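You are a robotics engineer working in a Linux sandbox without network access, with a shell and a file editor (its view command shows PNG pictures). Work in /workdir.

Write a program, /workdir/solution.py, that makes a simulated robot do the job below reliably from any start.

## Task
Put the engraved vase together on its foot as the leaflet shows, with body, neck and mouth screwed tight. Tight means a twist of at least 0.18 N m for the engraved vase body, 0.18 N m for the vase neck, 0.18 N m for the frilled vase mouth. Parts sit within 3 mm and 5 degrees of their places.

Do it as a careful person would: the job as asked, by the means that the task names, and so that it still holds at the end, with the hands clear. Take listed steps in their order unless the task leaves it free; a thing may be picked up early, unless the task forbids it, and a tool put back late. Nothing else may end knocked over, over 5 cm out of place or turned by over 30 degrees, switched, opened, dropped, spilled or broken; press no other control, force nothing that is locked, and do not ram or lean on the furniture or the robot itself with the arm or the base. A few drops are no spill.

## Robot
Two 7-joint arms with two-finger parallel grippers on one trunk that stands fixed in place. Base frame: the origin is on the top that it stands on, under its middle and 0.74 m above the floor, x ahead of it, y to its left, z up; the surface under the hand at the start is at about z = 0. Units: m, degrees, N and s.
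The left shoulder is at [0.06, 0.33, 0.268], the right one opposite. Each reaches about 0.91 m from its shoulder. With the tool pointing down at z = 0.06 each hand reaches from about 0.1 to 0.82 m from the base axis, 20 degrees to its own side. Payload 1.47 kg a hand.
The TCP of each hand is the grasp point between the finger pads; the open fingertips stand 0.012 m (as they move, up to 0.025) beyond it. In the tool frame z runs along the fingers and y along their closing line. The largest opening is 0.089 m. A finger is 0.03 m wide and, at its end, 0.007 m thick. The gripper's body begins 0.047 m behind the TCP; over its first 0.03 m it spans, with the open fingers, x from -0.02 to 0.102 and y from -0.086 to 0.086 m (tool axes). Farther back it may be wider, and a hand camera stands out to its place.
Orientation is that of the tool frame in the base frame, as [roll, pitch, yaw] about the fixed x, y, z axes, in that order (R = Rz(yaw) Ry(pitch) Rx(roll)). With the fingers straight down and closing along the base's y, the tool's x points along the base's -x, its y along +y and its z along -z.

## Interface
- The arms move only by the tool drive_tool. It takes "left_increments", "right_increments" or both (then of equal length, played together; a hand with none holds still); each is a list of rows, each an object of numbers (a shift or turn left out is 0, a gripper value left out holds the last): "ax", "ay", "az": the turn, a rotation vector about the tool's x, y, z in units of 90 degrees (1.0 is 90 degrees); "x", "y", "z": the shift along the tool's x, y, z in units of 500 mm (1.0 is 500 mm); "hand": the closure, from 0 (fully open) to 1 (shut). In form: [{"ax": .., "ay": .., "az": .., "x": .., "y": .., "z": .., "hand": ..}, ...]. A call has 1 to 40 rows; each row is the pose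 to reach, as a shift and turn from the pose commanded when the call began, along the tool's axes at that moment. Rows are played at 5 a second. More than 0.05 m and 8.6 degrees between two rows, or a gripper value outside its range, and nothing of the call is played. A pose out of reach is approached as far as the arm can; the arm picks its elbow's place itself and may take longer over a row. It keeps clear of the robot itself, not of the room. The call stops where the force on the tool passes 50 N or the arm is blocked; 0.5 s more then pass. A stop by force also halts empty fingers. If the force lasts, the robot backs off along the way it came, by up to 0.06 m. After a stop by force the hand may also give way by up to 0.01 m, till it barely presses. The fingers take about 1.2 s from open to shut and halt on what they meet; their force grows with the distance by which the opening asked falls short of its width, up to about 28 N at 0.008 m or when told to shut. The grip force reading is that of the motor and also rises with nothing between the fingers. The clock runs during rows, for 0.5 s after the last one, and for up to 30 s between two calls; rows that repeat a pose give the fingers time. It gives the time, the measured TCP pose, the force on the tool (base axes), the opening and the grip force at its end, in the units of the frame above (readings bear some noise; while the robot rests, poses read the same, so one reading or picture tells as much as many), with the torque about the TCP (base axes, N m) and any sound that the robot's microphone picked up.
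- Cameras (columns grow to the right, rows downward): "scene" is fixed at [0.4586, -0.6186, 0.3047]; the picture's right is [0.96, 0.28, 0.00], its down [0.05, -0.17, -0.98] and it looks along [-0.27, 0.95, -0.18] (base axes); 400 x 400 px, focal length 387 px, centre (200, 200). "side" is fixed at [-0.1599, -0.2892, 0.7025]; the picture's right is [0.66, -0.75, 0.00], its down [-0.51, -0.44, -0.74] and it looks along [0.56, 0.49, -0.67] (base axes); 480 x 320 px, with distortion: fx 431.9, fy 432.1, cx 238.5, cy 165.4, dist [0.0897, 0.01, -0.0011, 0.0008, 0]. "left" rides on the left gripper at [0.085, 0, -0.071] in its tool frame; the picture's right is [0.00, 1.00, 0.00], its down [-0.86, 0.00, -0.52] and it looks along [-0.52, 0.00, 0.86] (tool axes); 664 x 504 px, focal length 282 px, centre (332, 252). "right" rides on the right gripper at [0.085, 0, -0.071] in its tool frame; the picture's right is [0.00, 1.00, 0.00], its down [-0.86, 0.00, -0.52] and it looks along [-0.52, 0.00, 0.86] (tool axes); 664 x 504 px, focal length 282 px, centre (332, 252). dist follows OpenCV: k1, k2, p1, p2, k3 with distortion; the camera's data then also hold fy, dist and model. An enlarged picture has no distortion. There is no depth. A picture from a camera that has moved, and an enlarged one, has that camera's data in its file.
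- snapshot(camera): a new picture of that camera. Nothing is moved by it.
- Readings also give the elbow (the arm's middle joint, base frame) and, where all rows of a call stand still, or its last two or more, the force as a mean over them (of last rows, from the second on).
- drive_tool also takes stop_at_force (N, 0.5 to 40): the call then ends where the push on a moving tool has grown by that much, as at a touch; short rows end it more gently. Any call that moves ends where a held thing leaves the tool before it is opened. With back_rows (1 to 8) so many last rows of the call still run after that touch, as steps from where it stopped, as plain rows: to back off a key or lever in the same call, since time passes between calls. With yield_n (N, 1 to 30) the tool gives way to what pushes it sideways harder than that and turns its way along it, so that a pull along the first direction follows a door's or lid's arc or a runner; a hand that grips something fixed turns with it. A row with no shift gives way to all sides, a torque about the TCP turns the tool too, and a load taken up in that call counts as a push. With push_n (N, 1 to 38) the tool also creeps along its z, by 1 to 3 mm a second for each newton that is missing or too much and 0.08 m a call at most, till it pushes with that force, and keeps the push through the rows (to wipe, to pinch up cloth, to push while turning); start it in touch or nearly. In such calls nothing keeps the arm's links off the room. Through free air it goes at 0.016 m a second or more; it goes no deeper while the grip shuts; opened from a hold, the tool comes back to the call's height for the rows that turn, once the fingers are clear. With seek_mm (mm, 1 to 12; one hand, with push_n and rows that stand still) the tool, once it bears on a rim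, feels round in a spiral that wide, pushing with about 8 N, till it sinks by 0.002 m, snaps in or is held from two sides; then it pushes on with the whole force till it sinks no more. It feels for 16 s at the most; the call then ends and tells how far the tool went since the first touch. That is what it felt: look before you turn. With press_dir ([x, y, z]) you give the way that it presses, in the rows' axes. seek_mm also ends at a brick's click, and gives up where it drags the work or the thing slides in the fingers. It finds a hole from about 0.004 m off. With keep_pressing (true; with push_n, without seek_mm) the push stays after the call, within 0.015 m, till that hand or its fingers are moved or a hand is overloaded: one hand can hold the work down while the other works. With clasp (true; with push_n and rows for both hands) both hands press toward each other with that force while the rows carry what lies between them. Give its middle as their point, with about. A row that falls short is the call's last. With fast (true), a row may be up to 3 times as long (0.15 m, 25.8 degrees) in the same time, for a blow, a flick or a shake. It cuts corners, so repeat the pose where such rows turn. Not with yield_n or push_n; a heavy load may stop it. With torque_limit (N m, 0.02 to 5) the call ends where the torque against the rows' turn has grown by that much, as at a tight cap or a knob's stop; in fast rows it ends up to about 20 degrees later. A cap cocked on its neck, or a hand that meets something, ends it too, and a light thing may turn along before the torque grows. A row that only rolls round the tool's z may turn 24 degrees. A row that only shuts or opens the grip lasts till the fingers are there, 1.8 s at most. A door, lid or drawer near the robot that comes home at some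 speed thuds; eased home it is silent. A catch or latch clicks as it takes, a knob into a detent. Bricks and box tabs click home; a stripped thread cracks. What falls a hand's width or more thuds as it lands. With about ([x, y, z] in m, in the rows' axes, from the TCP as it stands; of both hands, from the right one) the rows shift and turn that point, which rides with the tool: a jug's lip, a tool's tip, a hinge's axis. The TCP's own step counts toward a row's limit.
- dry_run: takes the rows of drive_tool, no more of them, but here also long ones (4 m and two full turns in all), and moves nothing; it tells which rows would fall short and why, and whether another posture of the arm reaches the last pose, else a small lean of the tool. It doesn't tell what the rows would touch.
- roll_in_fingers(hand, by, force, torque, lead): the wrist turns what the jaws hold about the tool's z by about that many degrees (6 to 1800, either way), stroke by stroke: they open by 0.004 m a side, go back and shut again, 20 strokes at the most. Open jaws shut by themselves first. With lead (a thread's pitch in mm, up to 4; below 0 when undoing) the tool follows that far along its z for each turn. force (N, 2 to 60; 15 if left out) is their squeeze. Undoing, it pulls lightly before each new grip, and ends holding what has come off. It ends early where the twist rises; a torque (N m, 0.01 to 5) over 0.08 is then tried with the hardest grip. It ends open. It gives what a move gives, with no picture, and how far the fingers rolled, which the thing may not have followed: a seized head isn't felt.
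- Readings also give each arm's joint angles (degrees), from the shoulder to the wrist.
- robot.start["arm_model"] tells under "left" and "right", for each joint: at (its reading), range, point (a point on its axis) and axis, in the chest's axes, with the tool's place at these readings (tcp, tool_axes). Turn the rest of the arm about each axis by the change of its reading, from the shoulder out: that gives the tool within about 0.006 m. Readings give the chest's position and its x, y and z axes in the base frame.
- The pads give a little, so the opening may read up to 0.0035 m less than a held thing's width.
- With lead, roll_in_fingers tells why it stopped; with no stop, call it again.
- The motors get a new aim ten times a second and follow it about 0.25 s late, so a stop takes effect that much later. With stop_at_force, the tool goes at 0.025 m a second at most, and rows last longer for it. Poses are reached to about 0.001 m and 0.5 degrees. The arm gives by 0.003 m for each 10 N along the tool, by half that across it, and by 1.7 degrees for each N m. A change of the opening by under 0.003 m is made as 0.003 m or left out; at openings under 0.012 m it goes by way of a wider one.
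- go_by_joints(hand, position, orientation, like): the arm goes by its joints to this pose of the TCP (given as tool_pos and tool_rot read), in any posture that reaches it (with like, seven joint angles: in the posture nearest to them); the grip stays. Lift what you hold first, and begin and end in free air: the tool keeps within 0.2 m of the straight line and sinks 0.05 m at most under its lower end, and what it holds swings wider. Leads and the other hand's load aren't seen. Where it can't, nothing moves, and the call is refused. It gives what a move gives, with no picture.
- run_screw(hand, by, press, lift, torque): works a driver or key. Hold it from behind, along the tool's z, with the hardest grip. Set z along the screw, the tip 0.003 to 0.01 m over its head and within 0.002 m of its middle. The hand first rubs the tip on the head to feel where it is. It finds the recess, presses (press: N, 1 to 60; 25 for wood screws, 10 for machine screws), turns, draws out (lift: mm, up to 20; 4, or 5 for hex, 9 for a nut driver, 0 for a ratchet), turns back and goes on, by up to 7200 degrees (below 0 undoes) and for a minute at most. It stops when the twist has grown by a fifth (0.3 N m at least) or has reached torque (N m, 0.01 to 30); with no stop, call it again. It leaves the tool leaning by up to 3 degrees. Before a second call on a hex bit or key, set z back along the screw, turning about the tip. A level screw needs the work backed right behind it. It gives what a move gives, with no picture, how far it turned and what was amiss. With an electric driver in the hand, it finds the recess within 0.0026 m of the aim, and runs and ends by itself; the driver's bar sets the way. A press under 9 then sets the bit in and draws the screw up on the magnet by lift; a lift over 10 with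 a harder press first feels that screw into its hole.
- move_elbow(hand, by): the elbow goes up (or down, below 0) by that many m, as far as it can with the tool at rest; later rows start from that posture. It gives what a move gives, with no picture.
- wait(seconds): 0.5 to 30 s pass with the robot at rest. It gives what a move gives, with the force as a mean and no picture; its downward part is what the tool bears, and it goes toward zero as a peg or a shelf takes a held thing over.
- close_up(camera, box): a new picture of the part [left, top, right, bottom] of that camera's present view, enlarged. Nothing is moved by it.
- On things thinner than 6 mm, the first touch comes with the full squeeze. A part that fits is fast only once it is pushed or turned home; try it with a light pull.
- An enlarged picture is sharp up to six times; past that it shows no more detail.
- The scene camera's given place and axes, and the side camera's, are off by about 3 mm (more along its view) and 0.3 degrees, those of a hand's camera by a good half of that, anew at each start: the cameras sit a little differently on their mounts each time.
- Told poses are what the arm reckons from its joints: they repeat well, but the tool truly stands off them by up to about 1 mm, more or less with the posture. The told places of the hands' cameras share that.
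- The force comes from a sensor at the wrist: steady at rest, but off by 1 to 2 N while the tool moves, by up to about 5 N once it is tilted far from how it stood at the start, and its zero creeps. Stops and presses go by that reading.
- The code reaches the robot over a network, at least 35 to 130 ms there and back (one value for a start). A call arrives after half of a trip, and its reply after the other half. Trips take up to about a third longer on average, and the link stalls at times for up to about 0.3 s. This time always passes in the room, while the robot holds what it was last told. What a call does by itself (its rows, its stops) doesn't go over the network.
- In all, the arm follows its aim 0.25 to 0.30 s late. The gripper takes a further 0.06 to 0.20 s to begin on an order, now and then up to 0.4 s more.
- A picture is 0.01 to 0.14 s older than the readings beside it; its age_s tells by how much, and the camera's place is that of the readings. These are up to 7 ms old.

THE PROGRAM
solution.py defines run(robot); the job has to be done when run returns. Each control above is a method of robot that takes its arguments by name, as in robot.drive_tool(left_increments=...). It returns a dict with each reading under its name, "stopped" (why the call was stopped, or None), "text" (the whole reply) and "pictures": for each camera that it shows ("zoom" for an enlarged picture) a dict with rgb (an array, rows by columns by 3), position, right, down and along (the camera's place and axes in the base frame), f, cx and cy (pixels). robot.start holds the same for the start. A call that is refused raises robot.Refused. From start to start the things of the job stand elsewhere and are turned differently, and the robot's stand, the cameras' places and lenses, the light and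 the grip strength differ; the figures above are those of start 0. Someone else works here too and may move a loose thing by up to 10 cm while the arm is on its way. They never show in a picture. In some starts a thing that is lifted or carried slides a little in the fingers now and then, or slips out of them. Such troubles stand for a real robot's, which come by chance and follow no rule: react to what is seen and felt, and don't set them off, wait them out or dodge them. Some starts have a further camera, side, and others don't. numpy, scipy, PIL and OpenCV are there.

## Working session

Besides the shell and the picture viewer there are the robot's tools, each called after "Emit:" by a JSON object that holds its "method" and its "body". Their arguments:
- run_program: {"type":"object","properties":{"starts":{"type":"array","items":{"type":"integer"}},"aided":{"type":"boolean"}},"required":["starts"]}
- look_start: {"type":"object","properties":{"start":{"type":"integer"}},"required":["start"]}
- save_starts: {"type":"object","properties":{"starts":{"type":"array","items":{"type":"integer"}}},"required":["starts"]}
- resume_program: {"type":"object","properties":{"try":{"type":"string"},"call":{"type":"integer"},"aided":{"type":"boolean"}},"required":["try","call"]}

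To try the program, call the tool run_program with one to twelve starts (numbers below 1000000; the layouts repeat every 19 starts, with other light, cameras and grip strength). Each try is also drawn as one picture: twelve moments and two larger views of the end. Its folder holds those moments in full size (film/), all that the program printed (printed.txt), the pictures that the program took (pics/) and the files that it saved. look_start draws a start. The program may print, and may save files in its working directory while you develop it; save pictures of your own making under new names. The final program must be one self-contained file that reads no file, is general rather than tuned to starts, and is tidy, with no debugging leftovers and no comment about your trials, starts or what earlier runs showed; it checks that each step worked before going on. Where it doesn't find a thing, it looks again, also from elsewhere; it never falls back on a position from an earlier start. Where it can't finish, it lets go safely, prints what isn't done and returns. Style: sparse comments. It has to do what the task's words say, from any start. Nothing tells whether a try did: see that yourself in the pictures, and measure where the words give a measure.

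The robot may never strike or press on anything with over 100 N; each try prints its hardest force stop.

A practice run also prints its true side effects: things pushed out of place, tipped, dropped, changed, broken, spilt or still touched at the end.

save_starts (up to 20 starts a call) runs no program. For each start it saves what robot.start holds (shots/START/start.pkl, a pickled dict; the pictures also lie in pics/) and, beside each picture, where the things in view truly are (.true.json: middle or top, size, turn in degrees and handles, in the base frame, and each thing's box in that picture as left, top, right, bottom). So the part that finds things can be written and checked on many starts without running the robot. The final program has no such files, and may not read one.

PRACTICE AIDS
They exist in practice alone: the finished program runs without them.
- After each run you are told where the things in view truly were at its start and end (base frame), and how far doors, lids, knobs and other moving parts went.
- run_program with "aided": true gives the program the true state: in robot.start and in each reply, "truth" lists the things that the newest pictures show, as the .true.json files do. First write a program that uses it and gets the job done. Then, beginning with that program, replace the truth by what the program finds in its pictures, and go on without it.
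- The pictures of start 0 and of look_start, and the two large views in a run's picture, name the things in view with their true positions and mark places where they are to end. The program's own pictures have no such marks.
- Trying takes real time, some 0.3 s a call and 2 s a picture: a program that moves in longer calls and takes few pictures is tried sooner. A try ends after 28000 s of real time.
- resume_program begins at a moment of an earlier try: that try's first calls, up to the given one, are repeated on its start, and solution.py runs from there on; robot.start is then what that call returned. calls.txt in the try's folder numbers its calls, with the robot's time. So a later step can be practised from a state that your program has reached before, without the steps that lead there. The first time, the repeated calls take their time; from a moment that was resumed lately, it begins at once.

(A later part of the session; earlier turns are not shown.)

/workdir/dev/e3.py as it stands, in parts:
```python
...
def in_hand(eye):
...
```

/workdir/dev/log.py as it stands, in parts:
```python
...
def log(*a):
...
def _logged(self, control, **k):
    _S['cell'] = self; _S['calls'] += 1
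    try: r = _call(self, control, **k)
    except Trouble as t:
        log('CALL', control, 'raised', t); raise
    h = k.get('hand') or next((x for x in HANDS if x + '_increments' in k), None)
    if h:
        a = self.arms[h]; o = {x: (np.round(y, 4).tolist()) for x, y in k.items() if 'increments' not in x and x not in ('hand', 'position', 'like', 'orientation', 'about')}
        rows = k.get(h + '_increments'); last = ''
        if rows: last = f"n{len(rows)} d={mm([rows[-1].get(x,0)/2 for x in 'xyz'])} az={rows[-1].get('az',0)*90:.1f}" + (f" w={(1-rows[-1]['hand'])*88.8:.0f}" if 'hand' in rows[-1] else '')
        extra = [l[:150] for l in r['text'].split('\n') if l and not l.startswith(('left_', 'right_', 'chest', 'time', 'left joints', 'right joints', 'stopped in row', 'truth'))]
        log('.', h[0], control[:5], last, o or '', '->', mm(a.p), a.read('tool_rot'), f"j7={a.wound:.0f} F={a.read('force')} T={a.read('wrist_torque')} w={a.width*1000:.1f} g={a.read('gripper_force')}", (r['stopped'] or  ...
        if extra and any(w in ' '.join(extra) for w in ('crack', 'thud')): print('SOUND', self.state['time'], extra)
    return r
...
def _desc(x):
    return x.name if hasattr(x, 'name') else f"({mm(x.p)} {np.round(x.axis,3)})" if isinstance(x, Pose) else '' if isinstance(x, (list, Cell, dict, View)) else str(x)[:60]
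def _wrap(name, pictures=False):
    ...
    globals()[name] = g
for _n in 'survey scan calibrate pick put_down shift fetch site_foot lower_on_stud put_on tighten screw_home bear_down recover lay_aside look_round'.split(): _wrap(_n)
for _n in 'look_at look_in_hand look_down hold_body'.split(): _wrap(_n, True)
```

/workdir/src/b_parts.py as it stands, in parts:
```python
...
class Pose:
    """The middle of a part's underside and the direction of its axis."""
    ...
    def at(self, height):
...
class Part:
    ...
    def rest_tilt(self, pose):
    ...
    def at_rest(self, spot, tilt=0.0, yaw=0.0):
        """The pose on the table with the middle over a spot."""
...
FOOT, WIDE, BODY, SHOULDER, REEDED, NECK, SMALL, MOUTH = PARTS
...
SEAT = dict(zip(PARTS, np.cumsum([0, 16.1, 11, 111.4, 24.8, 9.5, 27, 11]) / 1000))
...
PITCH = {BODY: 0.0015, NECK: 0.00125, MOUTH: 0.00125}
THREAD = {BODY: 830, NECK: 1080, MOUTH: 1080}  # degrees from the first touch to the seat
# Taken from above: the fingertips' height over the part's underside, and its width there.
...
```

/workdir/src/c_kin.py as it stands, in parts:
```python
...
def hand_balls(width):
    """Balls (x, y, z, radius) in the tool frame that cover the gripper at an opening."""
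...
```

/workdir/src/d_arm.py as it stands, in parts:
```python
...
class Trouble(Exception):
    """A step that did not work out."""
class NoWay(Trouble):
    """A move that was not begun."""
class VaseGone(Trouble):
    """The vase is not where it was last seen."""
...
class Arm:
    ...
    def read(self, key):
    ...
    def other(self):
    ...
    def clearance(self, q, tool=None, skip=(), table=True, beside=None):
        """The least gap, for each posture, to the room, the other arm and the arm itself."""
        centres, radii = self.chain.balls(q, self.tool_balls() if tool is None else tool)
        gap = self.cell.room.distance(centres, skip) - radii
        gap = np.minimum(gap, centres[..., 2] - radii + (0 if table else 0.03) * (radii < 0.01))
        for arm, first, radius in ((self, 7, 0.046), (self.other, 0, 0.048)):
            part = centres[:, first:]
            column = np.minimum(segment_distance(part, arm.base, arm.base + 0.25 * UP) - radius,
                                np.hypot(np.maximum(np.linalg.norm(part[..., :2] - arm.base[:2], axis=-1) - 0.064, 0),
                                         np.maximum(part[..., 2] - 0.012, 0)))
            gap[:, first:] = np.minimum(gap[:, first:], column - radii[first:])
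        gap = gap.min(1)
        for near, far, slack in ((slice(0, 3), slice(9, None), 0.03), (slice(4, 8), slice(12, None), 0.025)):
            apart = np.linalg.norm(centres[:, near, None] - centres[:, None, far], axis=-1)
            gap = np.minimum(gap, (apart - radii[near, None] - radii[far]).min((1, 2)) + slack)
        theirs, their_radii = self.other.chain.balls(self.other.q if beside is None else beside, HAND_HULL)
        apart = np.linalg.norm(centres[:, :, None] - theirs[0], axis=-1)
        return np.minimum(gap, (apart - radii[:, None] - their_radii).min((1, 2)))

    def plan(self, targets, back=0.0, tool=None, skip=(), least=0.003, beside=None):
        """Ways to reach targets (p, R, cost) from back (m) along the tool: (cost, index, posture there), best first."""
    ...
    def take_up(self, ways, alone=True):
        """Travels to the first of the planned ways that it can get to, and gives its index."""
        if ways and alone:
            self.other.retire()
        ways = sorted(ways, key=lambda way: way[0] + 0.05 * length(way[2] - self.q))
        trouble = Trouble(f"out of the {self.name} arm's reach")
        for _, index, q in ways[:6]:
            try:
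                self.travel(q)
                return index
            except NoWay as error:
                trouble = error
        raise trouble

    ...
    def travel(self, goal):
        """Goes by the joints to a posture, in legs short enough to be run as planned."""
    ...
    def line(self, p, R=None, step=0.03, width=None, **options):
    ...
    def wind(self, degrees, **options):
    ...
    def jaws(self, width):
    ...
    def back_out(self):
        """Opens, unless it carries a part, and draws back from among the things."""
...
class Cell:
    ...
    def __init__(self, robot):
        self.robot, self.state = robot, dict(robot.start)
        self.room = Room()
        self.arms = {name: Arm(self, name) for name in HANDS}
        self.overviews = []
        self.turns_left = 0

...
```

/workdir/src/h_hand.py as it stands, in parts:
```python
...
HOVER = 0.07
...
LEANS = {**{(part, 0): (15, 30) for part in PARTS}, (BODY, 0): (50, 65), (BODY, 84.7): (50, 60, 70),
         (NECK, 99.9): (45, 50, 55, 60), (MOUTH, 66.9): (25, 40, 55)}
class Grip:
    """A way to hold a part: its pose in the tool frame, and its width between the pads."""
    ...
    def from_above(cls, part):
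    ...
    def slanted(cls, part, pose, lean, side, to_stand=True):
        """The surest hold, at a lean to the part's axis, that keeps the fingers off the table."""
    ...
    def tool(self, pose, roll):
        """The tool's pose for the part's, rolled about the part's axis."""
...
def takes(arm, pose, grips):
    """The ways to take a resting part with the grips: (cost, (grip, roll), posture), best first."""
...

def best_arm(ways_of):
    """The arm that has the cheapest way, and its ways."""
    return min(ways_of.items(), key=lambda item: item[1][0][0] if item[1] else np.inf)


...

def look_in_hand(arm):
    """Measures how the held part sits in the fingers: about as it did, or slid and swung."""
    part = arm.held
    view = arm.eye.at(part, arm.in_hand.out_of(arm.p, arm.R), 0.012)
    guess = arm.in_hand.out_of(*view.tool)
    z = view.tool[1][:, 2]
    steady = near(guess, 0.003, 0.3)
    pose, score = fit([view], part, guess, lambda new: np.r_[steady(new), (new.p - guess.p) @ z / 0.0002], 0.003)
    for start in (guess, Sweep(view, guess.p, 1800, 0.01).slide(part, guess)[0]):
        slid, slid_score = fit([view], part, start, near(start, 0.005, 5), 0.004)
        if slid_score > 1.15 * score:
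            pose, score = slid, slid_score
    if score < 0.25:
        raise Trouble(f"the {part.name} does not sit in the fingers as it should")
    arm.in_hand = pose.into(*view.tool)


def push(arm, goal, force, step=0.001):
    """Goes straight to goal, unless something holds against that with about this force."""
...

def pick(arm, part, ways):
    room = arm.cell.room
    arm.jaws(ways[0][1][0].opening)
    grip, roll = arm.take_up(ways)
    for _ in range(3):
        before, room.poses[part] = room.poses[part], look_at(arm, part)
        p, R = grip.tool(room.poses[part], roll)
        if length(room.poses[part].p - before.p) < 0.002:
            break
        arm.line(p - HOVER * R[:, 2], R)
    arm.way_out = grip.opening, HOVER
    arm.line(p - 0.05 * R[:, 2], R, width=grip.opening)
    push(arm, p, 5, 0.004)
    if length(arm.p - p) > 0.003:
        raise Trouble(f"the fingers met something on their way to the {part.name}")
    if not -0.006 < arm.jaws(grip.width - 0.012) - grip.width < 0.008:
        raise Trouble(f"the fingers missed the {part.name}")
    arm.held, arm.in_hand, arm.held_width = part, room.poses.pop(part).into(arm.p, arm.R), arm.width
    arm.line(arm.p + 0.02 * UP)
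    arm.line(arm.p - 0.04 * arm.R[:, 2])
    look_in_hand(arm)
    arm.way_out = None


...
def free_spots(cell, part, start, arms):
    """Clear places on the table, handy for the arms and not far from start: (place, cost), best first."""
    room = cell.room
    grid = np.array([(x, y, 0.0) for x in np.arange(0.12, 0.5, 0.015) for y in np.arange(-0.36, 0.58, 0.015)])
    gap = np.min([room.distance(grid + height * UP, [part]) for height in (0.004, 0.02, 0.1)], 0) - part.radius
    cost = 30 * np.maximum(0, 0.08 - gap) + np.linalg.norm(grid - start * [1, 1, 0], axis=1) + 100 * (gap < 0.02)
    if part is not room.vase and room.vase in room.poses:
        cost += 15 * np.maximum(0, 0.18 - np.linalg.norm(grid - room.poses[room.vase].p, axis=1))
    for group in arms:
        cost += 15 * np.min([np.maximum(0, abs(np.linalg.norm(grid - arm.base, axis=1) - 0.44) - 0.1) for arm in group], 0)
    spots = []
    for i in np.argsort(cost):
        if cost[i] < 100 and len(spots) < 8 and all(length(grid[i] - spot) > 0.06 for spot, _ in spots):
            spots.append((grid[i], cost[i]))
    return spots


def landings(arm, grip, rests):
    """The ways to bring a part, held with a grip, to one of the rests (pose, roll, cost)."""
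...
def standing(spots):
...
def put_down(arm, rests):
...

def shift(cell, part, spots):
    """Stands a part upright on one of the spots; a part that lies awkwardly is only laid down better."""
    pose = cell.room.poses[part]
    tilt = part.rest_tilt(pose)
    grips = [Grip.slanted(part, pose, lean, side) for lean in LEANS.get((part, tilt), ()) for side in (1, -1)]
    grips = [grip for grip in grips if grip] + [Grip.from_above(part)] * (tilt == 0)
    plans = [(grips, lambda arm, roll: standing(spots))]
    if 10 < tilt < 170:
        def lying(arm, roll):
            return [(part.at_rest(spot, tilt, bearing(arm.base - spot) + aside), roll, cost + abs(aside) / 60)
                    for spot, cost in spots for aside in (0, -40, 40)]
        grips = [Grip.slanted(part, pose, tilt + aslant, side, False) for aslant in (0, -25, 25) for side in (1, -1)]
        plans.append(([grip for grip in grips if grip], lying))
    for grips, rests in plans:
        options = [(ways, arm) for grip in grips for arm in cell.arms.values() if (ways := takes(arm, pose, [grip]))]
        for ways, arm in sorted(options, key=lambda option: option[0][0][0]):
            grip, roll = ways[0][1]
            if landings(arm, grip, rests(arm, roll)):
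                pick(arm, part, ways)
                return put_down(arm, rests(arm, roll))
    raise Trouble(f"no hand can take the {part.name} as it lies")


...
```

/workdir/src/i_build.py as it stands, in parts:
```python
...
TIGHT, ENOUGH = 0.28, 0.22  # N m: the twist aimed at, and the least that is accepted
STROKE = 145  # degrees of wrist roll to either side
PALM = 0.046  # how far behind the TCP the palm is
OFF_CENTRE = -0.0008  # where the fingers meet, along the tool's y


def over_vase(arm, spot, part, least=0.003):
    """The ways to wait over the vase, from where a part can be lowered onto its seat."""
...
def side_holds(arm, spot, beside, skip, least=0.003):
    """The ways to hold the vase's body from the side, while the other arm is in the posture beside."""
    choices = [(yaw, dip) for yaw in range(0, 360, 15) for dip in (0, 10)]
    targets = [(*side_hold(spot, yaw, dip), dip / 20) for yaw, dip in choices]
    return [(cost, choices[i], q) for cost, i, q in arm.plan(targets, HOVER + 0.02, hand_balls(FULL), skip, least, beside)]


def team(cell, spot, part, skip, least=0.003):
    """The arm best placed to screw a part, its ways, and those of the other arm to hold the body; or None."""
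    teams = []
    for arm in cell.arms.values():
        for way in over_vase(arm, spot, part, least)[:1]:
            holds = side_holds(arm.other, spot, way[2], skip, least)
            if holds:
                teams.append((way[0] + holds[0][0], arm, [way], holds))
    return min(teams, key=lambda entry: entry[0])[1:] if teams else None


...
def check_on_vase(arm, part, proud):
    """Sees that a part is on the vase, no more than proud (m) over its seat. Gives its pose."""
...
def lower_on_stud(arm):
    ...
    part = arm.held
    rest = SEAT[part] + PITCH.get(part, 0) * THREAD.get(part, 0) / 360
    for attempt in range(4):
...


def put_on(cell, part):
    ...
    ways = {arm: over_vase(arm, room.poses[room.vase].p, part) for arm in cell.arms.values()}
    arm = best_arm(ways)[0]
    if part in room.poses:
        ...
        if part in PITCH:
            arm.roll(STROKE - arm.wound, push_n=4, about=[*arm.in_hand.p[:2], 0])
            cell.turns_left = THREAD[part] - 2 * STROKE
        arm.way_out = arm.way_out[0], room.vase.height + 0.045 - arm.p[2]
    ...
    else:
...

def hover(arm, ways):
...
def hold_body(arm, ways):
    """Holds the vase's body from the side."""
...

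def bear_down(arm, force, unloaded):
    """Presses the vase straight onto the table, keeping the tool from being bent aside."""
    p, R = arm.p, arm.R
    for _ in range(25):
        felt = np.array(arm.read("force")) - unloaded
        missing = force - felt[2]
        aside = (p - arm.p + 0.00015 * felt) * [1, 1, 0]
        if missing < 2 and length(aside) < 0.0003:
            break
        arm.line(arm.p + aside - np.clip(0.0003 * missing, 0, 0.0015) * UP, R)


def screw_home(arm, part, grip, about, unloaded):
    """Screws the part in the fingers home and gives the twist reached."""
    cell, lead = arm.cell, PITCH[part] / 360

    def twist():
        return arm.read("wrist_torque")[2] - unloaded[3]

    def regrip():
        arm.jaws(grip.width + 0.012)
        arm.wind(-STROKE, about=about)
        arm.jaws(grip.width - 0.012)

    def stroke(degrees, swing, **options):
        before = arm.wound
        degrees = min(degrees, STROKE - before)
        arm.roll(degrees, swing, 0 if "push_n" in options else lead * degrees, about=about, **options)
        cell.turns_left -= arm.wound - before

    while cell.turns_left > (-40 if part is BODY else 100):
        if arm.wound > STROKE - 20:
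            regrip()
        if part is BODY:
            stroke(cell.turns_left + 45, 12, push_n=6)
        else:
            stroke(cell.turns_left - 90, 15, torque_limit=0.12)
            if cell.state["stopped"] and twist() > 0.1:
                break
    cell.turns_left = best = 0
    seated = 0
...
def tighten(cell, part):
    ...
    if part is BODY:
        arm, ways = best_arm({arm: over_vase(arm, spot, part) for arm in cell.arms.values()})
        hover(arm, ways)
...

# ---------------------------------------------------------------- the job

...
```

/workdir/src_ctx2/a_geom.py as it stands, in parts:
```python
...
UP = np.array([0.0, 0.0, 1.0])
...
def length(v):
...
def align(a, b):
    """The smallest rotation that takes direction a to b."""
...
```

```bash
cd /workdir && python3 - <<'E'
s=open('src/i_build.py').read()
a=s.index('def bear_down'); b=s.index('# ---------------------------------------------------------------- the job')
s=s[:a]+'''def bear_down(arm, force, unloaded):
    """Presses straight down on the vase, keeping the tool from being bent aside."""
    p, R = arm.p, arm.R
    for _ in range(16):
        felt = np.array(arm.read("force")) - unloaded
        if felt[2] > force - 2:
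            break
        aside = (p - arm.p + 0.0002 * felt) * [1, 1, 0]
        arm.line(arm.p + aside - min(0.0003 * (force - felt[2]), 0.002) * UP, R)


def take_hold(arm, part, pose, reach, width):
    """Grips a part on the vase with the wrist wound back. Gives the force and the twist felt before."""
    arm.wind(-STROKE)
    p = pose.at(reach)
    arm.line(np.r_[p[:2], arm.p[2]], align(arm.R[:, 2], -UP) @ arm.R, width=width + 0.018)
    arm.way_out = width + 0.018, arm.cell.room.vase.height + 0.045 - p[2]
    push(arm, p, 5, 0.004)
    unloaded = np.array(arm.read("force")), arm.read("wrist_torque")[2]
    if length(arm.p - p) > 0.004 or not -0.006 < arm.jaws(width - 0.012) - width < 0.008:
        raise Trouble(f"the fingers missed the {part.name}")
    return unloaded


def ease_off(arm, unloaded):
    """Takes the push off the vase and lets go of it."""
    p, R = arm.p, arm.R
    for _ in range(12):
        felt = np.array(arm.read("force")) - unloaded
        if felt[2] < 4:
            break
        aside = (p - arm.p + 0.0002 * felt) * [1, 1, 0]
        arm.line(arm.p + aside + min(0.0003 * felt[2], 0.003) * UP, R)
    arm.jaws(arm.way_out[0])
    arm.line(arm.p + 0.004 * UP)
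    return p


def draw_tight(arm, unloaded):
    """Turns on in small steps till the twist is there or grows no more, and gives it."""
    twists = [0.0]
    while twists[-1] < TIGHT and len(twists) < (16 if max(twists) > 0.08 else 7):
        arm.roll(np.clip(10 * (TIGHT - twists[-1]) + 0.6, 1.0, 2.0), 1.0)
        twists.append(arm.read("wrist_torque")[2] - unloaded)
    return twists[-1] if twists[-1] >= TIGHT else float(np.sort(twists)[-3])


def screw_home(arm, part, pose):
    """Runs a part down its thread, tightens it, and gives the twist reached."""
    cell, grip, lead = arm.cell, Grip.from_above(part), PITCH[part] / 360
    reach, width, force = FIRM_GRIP[part]

    def move_on(degrees, p):
        cell.turn_left -= degrees
        return Pose(np.r_[p[:2], max(pose.p[2] - lead * degrees, SEAT[part] - 0.001)])

    spare = -30 if part is BODY else 90
    while cell.turn_left > spare + 5:
        unloaded = take_hold(arm, part, pose, grip.pose.p[2] - 0.003, grip.width)
        degrees = min(cell.turn_left - spare, 2 * STROKE)
        if part is BODY:
            arm.roll(degrees, 15, push_n=6)
        elif arm.roll(degrees, 15, lead * degrees, torque_limit=0.12)["stopped"]:
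            cell.turn_left = 0
        pose = move_on(degrees, ease_off(arm, unloaded[0]))
    for _ in range(6):
        unloaded = take_hold(arm, part, pose, reach, width)
        bear_down(arm, force, unloaded[0])
        twist = 0.0
        for _ in range(3):
            if twist < 0.1 and arm.roll(80, 2, lead * 80, torque_limit=0.06)["stopped"]:
                twist = draw_tight(arm, unloaded[1])
        pose = move_on(240, ease_off(arm, unloaded[0]))
        if twist >= 0.1:
            break
    return twist


def tighten(cell, part):
    room = cell.room
    spot = room.poses[room.vase].p
    if part is BODY:
        arm, ways = best_arm({arm: over_vase(arm, spot, part) for arm in cell.arms.values()})
        hover(arm, ways)
    else:
        chosen = team(cell, spot, part, [room.vase])
        if not chosen:
            raise Trouble("the arms can't both get at the vase")
        arm, ways, holds = chosen
        hover(arm, ways)
        check_on_vase(arm, part, 0.006)
        hold_body(arm.other, holds)
    twist = screw_home(arm, part, check_on_vase(arm, part, 0.006))
    arm.back_out()
    arm.other.back_out()
    if twist < ENOUGH:
        raise Trouble(f"the {part.name} took a twist of only {twist:.2f} N m")
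    check_on_vase(arm, part, 0.0025)


'''+s[b:]
s=s.replace('''STROKE = 145  # degrees of wrist roll to either side
PALM = 0.046  # how far behind the TCP the palm is
OFF_CENTRE = -0.0008  # where the fingers meet, along the tool's y
''','''STROKE = 130  # degrees of wrist roll to either side
# For tightening: the TCP's height over the part's underside, the part's width, and the push (N).
# The body is pushed by the palm on its rod, so that the table holds the foot; the neck on its flare.
FIRM_GRIP = {BODY: (0.111, 0.0574, 30), NECK: (0.0295, 0.031, 14), MOUTH: (0.045, 0.0584, 0)}
''')
s=s.replace("rest = SEAT[part] + PITCH.get(part, 0) * THREAD.get(part, 0) / 360","rest = SEAT[part] + PITCH.get(part, 0) * THREAD / 360")
s=s.replace('''            arm.roll(STROKE - arm.wound, push_n=4, about=[*arm.in_hand.p[:2], 0])
            cell.turns_left = THREAD[part] - 2 * STROKE''','''            arm.roll(2 * STROKE, 15, push_n=4, about=[*arm.in_hand.p[:2], 0])
            cell.turn_left = THREAD - 2 * STROKE''')
s=s.replace("for dip in (0, 10)]","for dip in (2, 10)]")
s=s.replace('''    if score < 0.25:
        raise VaseGone("the vase is not where it was")
    p, R = side_hold''','''    if score < 0.33:
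        raise VaseGone("the vase is not where it was")
    p, R = side_hold''')
open('src/i_build.py','w').write(s)

s=open('src/b_parts.py').read()
s=s.replace("THREAD = {BODY: 830, NECK: 1080, MOUTH: 1080}  # degrees from the first touch to the seat","THREAD = 1080  # degrees from a thread's first touch to the seat")
open('src/b_parts.py','w').write(s)

s=open('src/d_arm.py').read()
s=s.replace("self.turns_left = 0","self.turn_left = 0")
s=s.replace("return np.minimum(gap, (apart - radii[:, None] - their_radii).min((1, 2)))","return np.minimum(gap, (apart - radii[:, None] - their_radii - 0.025 * (their_radii > 0.05)).min((1, 2)))")
s=s.replace('''        for _, index, q in ways[:6]:
            try:
                self.travel(q)
                return index
            except NoWay as error:
                trouble = error
''','''        tried = []
        for _, index, q in ways:
            if len(tried) < 6 and all(np.abs(q - other).max() > 0.3 for other in tried):
                tried.append(q)
                try:
                    self.travel(q)
                    return index
                except NoWay as error:
                    trouble = error
''').replace('''trouble = Trouble(f"out of the {self.name} arm's reach")''','''trouble = NoWay(f"out of the {self.name} arm's reach")''')
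open('src/d_arm.py','w').write(s)

s=open('src/h_hand.py').read()
a=s.index('def shift(')
s=s[:a]+'''def slanted_grips(part, pose):
    leans = LEANS.get((part, part.rest_tilt(pose)), ())
    return [grip for lean in leans for side in (1, -1) if (grip := Grip.slanted(part, pose, lean, side))]


def handy_rests(cell, part, tilt, spots):
    """Poses on the spots from which a lying part is easily stood up: (pose, cost)."""
    rests = [(part.at_rest(spot, tilt, yaw), cost) for spot, cost in spots for yaw in range(0, 360, 30)]
    costs = {}
    for grip in slanted_grips(part, rests[0][0])[:2]:
        targets = [(*grip.tool(pose, 0), cost) for pose, cost in rests]
        for arm in cell.arms.values():
            for cost, i, _ in arm.plan(targets, HOVER, hand_balls(grip.opening), [part], 0.01):
                costs[i] = min(cost, costs.get(i, cost))
    return [(rests[i][0], costs[i]) for i in sorted(costs, key=costs.get)[:30]]


def carry(cell, part, grips, rests):
    """Moves a part to one of the rests, which depend on the grip's roll. Tells whether a hand could."""
    pose = cell.room.poses[part]
    options = [(ways, arm) for grip in grips for arm in cell.arms.values() if (ways := takes(arm, pose, [grip]))]
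    for ways, arm in sorted(options, key=lambda option: option[0][0][0]):
        grip, roll = ways[0][1]
        if landings(arm, grip, rests(roll)) and pick(arm, part, ways):
            put_down(arm, rests(roll))
            return True
    return False


def shift(cell, part, spots):
    """Stands a part upright on one of the spots; a part that lies awkwardly is only laid down better."""
    pose = cell.room.poses[part]
    tilt = part.rest_tilt(pose)
    if carry(cell, part, slanted_grips(part, pose) + [Grip.from_above(part)] * (tilt == 0), lambda _: standing(spots)):
        return
    if 10 < tilt < 170 and spots:
        rests = handy_rests(cell, part, tilt, spots)
        grips = [Grip.slanted(part, pose, tilt + aslant, side, False) for aslant in (0, -25, 25) for side in (1, -1)]
        if carry(cell, part, [grip for grip in grips if grip], lambda roll: [(at, roll, cost) for at, cost in rests]):
            return
    raise Trouble(f"no hand can take the {part.name} as it lies")


def fetch(cell, part, arms):
    """Has one of the arms take a part from above, and gives that arm."""
    for _ in range(4):
        pose = cell.room.poses[part]
        if part.rest_tilt(pose) == 0:
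            for arm, ways in by_cost({arm: takes(arm, pose, [Grip.from_above(part)]) for arm in arms}):
                if ways and pick(arm, part, ways):
                    return arm
        shift(cell, part, free_spots(cell, part, pose.at(part.height / 2), [arms]))
    raise Trouble(f"no place was found to take the {part.name} from")
'''
s=s.replace('''def best_arm(ways_of):
    """The arm that has the cheapest way, and its ways."""
    return min(ways_of.items(), key=lambda item: item[1][0][0] if item[1] else np.inf)''','''def by_cost(ways_of):
    """The arms with their ways, the one with the cheapest way first."""
    return sorted(ways_of.items(), key=lambda item: item[1][0][0] if item[1] else np.inf)''')
s=s.replace('''def pick(arm, part, ways):
    room = arm.cell.room
    arm.jaws(ways[0][1][0].opening)
    grip, roll = arm.take_up(ways)
''','''def pick(arm, part, ways):
    """Takes a part up by one of the ways. Tells whether the arm could get there."""
    room = arm.cell.room
    arm.jaws(ways[0][1][0].opening)
    try:
        grip, roll = arm.take_up(ways)
    except NoWay:
        return False
''').replace('''    look_in_hand(arm)
    arm.way_out = None
''','''    look_in_hand(arm)
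    arm.way_out = None
    return True
''')
s=s.replace('''    for group in arms:
''','''    for arm in cell.arms.values():
        cost += 15 * np.maximum(0, 0.24 - np.linalg.norm(grid - arm.base, axis=1))
    for group in arms:
''')
open('src/h_hand.py','w').write(s)
s=open('src/i_build.py').read()
s=s.replace("arm = best_arm(ways)[0]","arm = by_cost(ways)[0][0]").replace("best_arm({arm: over_vase(arm, spot, part) for arm in cell.arms.values()})","by_cost({arm: over_vase(arm, spot, part) for arm in cell.arms.values()})[0]")
open('src/i_build.py','w').write(s)
s=open('dev/log.py').read()
s=s.replace("    _S['cell'] = self; _S['calls'] += 1\n","    _S['cell'] = self; _S['calls'] += 1\n    if self.state['time'] > _S.get('limit', 1500): raise RuntimeError('dev time limit')\n")
s=s.replace("screw_home bear_down","screw_home draw_tight")
s=s.replace("else str(x)[:60]","else '' if 'object at' in str(x) or 'function' in str(x) else str(x)[:60]")
open('dev/log.py','w').write(s)
E
cat > dev/hard.py <<'E'
TIGHT = 0.7; ENOUGH = 0.1
E
cat > lg.sh <<'E'
#!/bin/bash
# lg.sh RUN : outline of a log ; lg.sh RUN from to : calls between sim times
f=/workdir/runs/$1/log.txt
if [ -z "$2" ]; then grep -v '^ *[0-9.]* #[0-9]* *\. ' $f | grep -v '> survey\|> scan\|> fetch\|> site\|< {\|> calib' | sed 's/   */ /g; s/ centre .* true/ true/; s/engraved vase //; s/ bead ring//;s/frilled vase //' | cut -c1-${W:-170}
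else awk -v a=$2 -v b=$3 '$1>=a && $1<=b' $f | sed 's/   */ /g; s/stopped in row/STOP/; s/(left hand)//; s/(right hand)//; s/the force on the tool changed.*/force/; s/the torque grew.*/torque/; s/stop_at_force/saf/; s/torque_limit/tl/; s/ drive//; s/, /,/g' | cut -c1-${W:-220}; fi
E
chmod +x lg.sh; ./build.sh dev/util.py dev/log.py dev/hard.py; (python3 /tmp/p1.py 0 > /tmp/o0 2>&1 &  python3 /tmp/p1.py 1 > /tmp/o1 2>&1; wait); cat /tmp/o0 /tmp/o1 | sort -n | cut -c1-90
```

```text
0 foot [ 0.256 -0.067] site True left 0.09 hold 0.46 (135, 2) q=[ -40.   48.   42.  123.  
1 foot [0.387 0.12 ] site True right 0.11 hold 0.32 (75, 2) q=[ 86.  62. -25.  79. -30. 11
2 foot [ 0.248 -0.04 ] site True left 0.09 hold 0.49 (135, 2) q=[ -37.   47.   42.  124.  
3 foot [0.409 0.109] site True right 0.14 hold 0.36 (60, 2) q=[ 93.  54. -24.  95. -39. 10
4 foot [0.406 0.163] site True left 0.09 hold 0.62 (0, 2) q=[ 88.  42.   2. 111. -90.  89.
5 foot [0.225 0.126] site True right 0.09 hold 0.51 (225, 2) q=[ -48.   44.   40.  128.   
6 foot [0.338 0.171] site True right 0.22 hold 0.36 (90, 2) q=[ 92.  66. -39.  83. -14. 11
7 foot [0.302 0.338] site True left 0.14 hold 0.54 (120, 2) q=[  19.   56.   31.   96.   8
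8 foot [ 0.441 -0.083] site True left 0.15 hold 0.44 (315, 2) q=[ 97.  48. -24. 107. -50. 
9 foot [0.408 0.265] site True left 0.09 hold 0.64 (105, 2) q=[  33.   45.   -1.  107.  10
10 foot [0.168 0.235] site False [(array([0.225, 0.03 ]), np.float64(0.2), True), (array([
11 foot [0.237 0.137] site True left 0.10 hold 0.53 (135, 2) q=[ -14.   53.   45.  117.   
12 foot [0.2   0.045] site True right 0.09 hold 0.44 (210, 2) q=[ -27.   49.   41.  119.  
13 foot [ 0.138 -0.119] site True right 0.19 hold 0.38 (195, 2) q=[  19.   53.   25.   97.
14 foot [0.419 0.276] site True left 0.09 hold 0.75 (15, 2) q=[  62.   50.   28.  106. -12
15 foot [0.307 0.198] site True right 0.30 hold 0.37 (90, 2) q=[ 96.  60. -39.  95. -13. 1
16 foot [0.337 0.336] site True left 0.09 hold 0.51 (120, 2) q=[  18.   59.   31.   89.   
17 foot [0.404 0.187] site True left 0.09 hold 0.72 (105, 2) q=[  27.   40.   -4.  116.   
18 foot [0.437 0.178] site True left 0.09 hold 0.59 (0, 2) q=[ 86.  44.   1. 107. -93.  87
```

Emit:
{"method": "run_program", "body": {"starts": [0,4,8], "aided": true}}

```text
start 0: the program crashed; ended at 1500 s after 1006 calls; force stops 0; side effects: sv body is still touched; picture: runs/019_start0/film.png
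truly, at the start (base frame, m): vase foot middle [0.256, -0.067, 0.019], turned 98.0 degrees; wide bead ring middle [0.121, 0.248, 0.006], turned 90.0 degrees; vase shoulder middle [0.296, 0.34, 0.013], turned 130.0 degrees; reeded bead ring middle [0.276, 0.194, 0.005], turned 73.0 degrees; small bead ring middle [0.306, 0.016, 0.006], turned 123.0 degrees; engraved vase body middle [0.416, 0.21, 0.025], turned 34.0 degrees; vase neck middle [0.448, 0.091, 0.013], turned -27.0 degrees; frilled vase mouth middle [0.375, 0.458, 0.02], turned 12.0 degrees; leaflet middle [0.657, 0.269, 0.133], turned -95.0 degrees
truly, at the end (base frame, m): vase foot middle [0.272, -0.069, 0.019], turned 149.0 degrees; wide bead ring middle [0.272, -0.07, 0.021], turned -20.0 degrees; vase shoulder middle [0.296, 0.34, 0.013], turned 130.0 degrees; reeded bead ring middle [0.276, 0.194, 0.005], turned 73.0 degrees; small bead ring middle [0.306, 0.016, 0.006], turned 123.0 degrees; engraved vase body middle [0.272, -0.069, 0.105], turned 176.0 degrees; vase neck middle [0.448, 0.091, 0.013], turned -27.0 degrees; frilled vase mouth middle [0.375, 0.458, 0.02], turned 12.0 degrees; polished show vase middle [0.705, 0.81, 0.201], turned -90.0 degrees
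 body twist 0.03; Trouble: the engraved vase body took a twist of only 0.03 N m
 body twist 0.05; Trouble: the engraved vase body took a twist of only 0.05 N m
 body twist 0.04; Trouble: the engraved vase body took a twist of only 0.04 N m
 body twist 0.08; Trouble: the engraved vase body took a twist of only 0.08 N m
 body twist None; Traceback (most recent call last):
  File "<frozen runpy>", line 203, in _run_module_as_main
  File "<frozen runpy>", line 88, in _run_code
  File "solution.py", line 1682, in run
    while steps and not persist(cell, *steps[0][:2]):
                        ~~~~~~~^^^^^^^^^^^^^^^^^^^^^
  File "solution.py", line 1667, in persist
    step(cell, part)
    ~~~~^^^^^^^^^^^^
  File "solution.py", line 1767, in g
    r = f(*a, **k); return r
  File "solution.py", line 1601, in tighten
    twist = screw_home(arm, part, check_on_vase(arm, part, 0.006))
  File "solution.py", line 1767, in g
    r = f(*a, **k); return r
  File "solution.py", line 1579, in screw_home
    if twist < 0.1 and arm.roll(80, 2, lead * 80, torque_limit=0.06)["stopped"]:
                       ~~~~~~~~^^^^^^^^^^^^^^^^^^^^^^^^^^^^^^^^^^^^^
  File "solution.py", line 600, in roll
    return self.drive(self.rows((0, 0, advance), (0, 0, degrees), swing=swing), **options)
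           ~~~~~~~~~~^^^^^^^^^^^^^^^^^^^^^^^^^^^^^^^^^^^^^^^^^^^^^^^^^^^^^^^^^^^^^^^^^^^^^
  File "solution.py", line 588, in drive
    return self.cell.call("drive_tool", **{f"{self.name}_increments": rows}, **options)
           ~~~~~~~~~~~~~~^^^^^^^^^^^^^^^^^^^^^^^^^^^^^^^^^^^^^^^^^^^^^^^^^^^^^^^^^^^^^^
  File "solution.py", line 1737, in _logged
    if self.state['time'] > _S.get('limit', 1500): raise RuntimeError('dev time limit')
                                                   ^^^^^^^^^^^^^^^^^^^^^^^^^^^^^^^^^^^^
RuntimeError: dev time limit

start 4: the program crashed; ended at 1501 s after 1090 calls; force stops 0; side effects: sv body is still touched; picture: runs/019_start4/film.png
truly, at the start (base frame, m): vase foot middle [0.406, 0.163, 0.019], turned 0.0 degrees; wide bead ring middle [0.322, 0.102, 0.006], turned 58.0 degrees; vase shoulder middle [0.461, -0.074, 0.013], turned -170.0 degrees; reeded bead ring middle [0.293, -0.063, 0.005], turned -68.0 degrees; small bead ring middle [0.257, -0.2, 0.006], turned -127.0 degrees; engraved vase body middle [0.342, 0.312, 0.025], turned 151.0 degrees; vase neck middle [0.139, 0.058, 0.013], turned -154.0 degrees; frilled vase mouth middle [0.291, 0.458, 0.02], turned -44.0 degrees; leaflet middle [0.667, 0.238, 0.133], turned -94.0 degrees
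truly, at the end (base frame, m): vase foot middle [0.43, 0.158, 0.019], turned -167.0 degrees; wide bead ring middle [0.43, 0.158, 0.022], turned -53.0 degrees; vase shoulder middle [0.461, -0.074, 0.013], turned -170.0 degrees; reeded bead ring middle [0.293, -0.063, 0.005], turned -68.0 degrees; small bead ring middle [0.257, -0.2, 0.006], turned -127.0 degrees; engraved vase body middle [0.43, 0.157, 0.105], turned 143.0 degrees; vase neck middle [0.139, 0.058, 0.013], turned -154.0 degrees; frilled vase mouth middle [0.291, 0.458, 0.02], turned -44.0 degrees; leaflet middle [0.667, 0.238, 0.133], turned -94.0 degrees
Trouble: the engraved vase body does not sit in the fingers as it should
Trouble: the engraved vase body does not sit in the fingers as it should
 body twist 0.06; Trouble: the engraved vase body took a twist of only 0.06 N m
 body twist 0.05; Trouble: the engraved vase body took a twist of only 0.05 N m
 body twist 0.03; Trouble: the engraved vase body took a twist of only 0.03 N m
 body twist 0.04; Trouble: the engraved vase body took a twist of only 0.04 N m
 body twist None; Traceback (most recent call last):
  File "<frozen runpy>", line 203, in _run_module_as_main
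  File "<frozen runpy>", line 88, in _run_code
  File "solution.py", line 1682, in run
    while steps and not persist(cell, *steps[0][:2]):
                        ~~~~~~~^^^^^^^^^^^^^^^^^^^^^
  File "solution.py", line 1667, in persist
    step(cell, part)
    ~~~~^^^^^^^^^^^^
  File "solution.py", line 1767, in g
    r = f(*a, **k); return r
  File "solution.py", line 1601, in tighten
    twist = screw_home(arm, part, check_on_vase(arm, part, 0.006))
  File "solution.py", line 1767, in g
    r = f(*a, **k); return r
  File "solution.py", line 1580, in screw_home
    twist = draw_tight(arm, unloaded[1])
  File "solution.py", line 1767, in g
    r = f(*a, **k); return r
  File "solution.py", line 1551, in draw_tight
    arm.roll(np.clip(10 * (TIGHT - twists[-1]) + 0.6, 1.0, 2.0), 1.0)
    ~~~~~~~~^^^^^^^^^^^^^^^^^^^^^^^^^^^^^^^^^^^^^^^^^^^^^^^^^^^^^^^^^
  File "solution.py", line 600, in roll
    return self.drive(self.rows((0, 0, advance), (0, 0, degrees), swing=swing), **options)
           ~~~~~~~~~~^^^^^^^^^^^^^^^^^^^^^^^^^^^^^^^^^^^^^^^^^^^^^^^^^^^^^^^^^^^^^^^^^^^^^
  File "solution.py", line 588, in drive
    return self.cell.call("drive_tool", **{f"{self.name}_increments": rows}, **options)
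           ~~~~~~~~~~~~~~^^^^^^^^^^^^^^^^^^^^^^^^^^^^^^^^^^^^^^^^^^^^^^^^^^^^^^^^^^^^^^
  File "solution.py", line 1737, in _logged
    if self.state['time'] > _S.get('limit', 1500): raise RuntimeError('dev time limit')
                                                   ^^^^^^^^^^^^^^^^^^^^^^^^^^^^^^^^^^^^
RuntimeError: dev time limit

start 8: the program crashed; ended at 1501 s after 1029 calls; force stops 0; side effects: none; picture: runs/019_start8/film.png
truly, at the start (base frame, m): vase foot middle [0.441, -0.083, 0.019], turned -173.0 degrees; wide bead ring middle [0.361, -0.06, 0.006], turned -84.0 degrees; vase shoulder middle [0.408, -0.192, 0.013], turned 45.0 degrees; reeded bead ring middle [0.253, 0.086, 0.005], turned -127.0 degrees; small bead ring middle [0.354, 0.054, 0.006], turned 86.0 degrees; engraved vase body middle [0.271, 0.404, 0.025], turned -157.0 degrees; vase neck middle [0.248, -0.086, 0.013], turned -92.0 degrees; frilled vase mouth middle [0.287, 0.191, 0.02], turned 46.0 degrees; leaflet middle [0.608, 0.092, 0.133], turned -95.0 degrees; rouge can middle [0.645, -0.45, 0.021], turned -110.0 degrees
truly, at the end (base frame, m): vase foot middle [0.458, -0.07, 0.019], turned -161.0 degrees; wide bead ring middle [0.457, -0.07, 0.021], turned 79.0 degrees; vase shoulder middle [0.408, -0.192, 0.013], turned 45.0 degrees; reeded bead ring middle [0.253, 0.086, 0.005], turned -127.0 degrees; small bead ring middle [0.354, 0.054, 0.006], turned 86.0 degrees; engraved vase body middle [0.458, -0.07, 0.105], turned -17.0 degrees; vase neck middle [0.248, -0.086, 0.013], turned -92.0 degrees; frilled vase mouth middle [0.287, 0.191, 0.02], turned 46.0 degrees; rouge can middle [0.645, -0.45, 0.021], turned -110.0 degrees;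 polished show vase middle [0.655, 0.66, 0.201], turned -90.0 degrees; leaflet middle [0.608, 0.092, 0.133], turned -95.0 degrees
Trouble: the engraved vase body does not sit in the fingers as it should
Trouble: the engraved vase body slipped out of the fingers
Trouble: the engraved vase body does not sit in the fingers as it should
 body twist 0.06; Trouble: the engraved vase body took a twist of only 0.06 N m
 body twist 0.01; Trouble: the engraved vase body took a twist of only 0.01 N m
 body twist 0.04; Trouble: the engraved vase body took a twist of only 0.04 N m
 body twist 0.01; Trouble: the engraved vase body took a twist of only 0.01 N m
Traceback (most recent call last):
  File "solution.py", line 1682, in run
    while steps and not persist(cell, *steps[0][:2]):
                        ~~~~~~~^^^^^^^^^^^^^^^^^^^^^
  File "solution.py", line 1667, in persist
    step(cell, part)
    ~~~~^^^^^^^^^^^^
  File "solution.py", line 1767, in g
    r = f(*a, **k); return r
  File "solution.py", line 1592, in tighten
    hover(arm, ways)
    ~~~~~^^^^^^^^^^^
  File "solution.py", line 1486, in hover
    arm.take_up(ways)
    ~~~~~~~~~~~^^^^^^
  File "solution.py", line 504, in take_up
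    self.travel(q)
    ~~~~~~~~~~~^^^
  File "solution.py", line 572, in travel
    self.cell.call("go_by_joints", hand=self.name, position=p.tolist(), like=np.degrees(q).tolist(),
    ~~~~~~~~~~~~~~^^^^^^^^^^^^^^^^^^^^^^^^^^^^^^^^^^^^^^^^^^^^^^^^^^^^^^^^^^^^^^^^^^^^^^^^^^^^^^^^^^
  File "solution.py", line 1737, in _logged
    if self.state['time'] > _S.get('limit', 1500): raise RuntimeError('dev time limit')
                                                   ^^^^^^^^^^^^^^^^^^^^^^^^^^^^^^^^^^^^
RuntimeError: dev time limit
```

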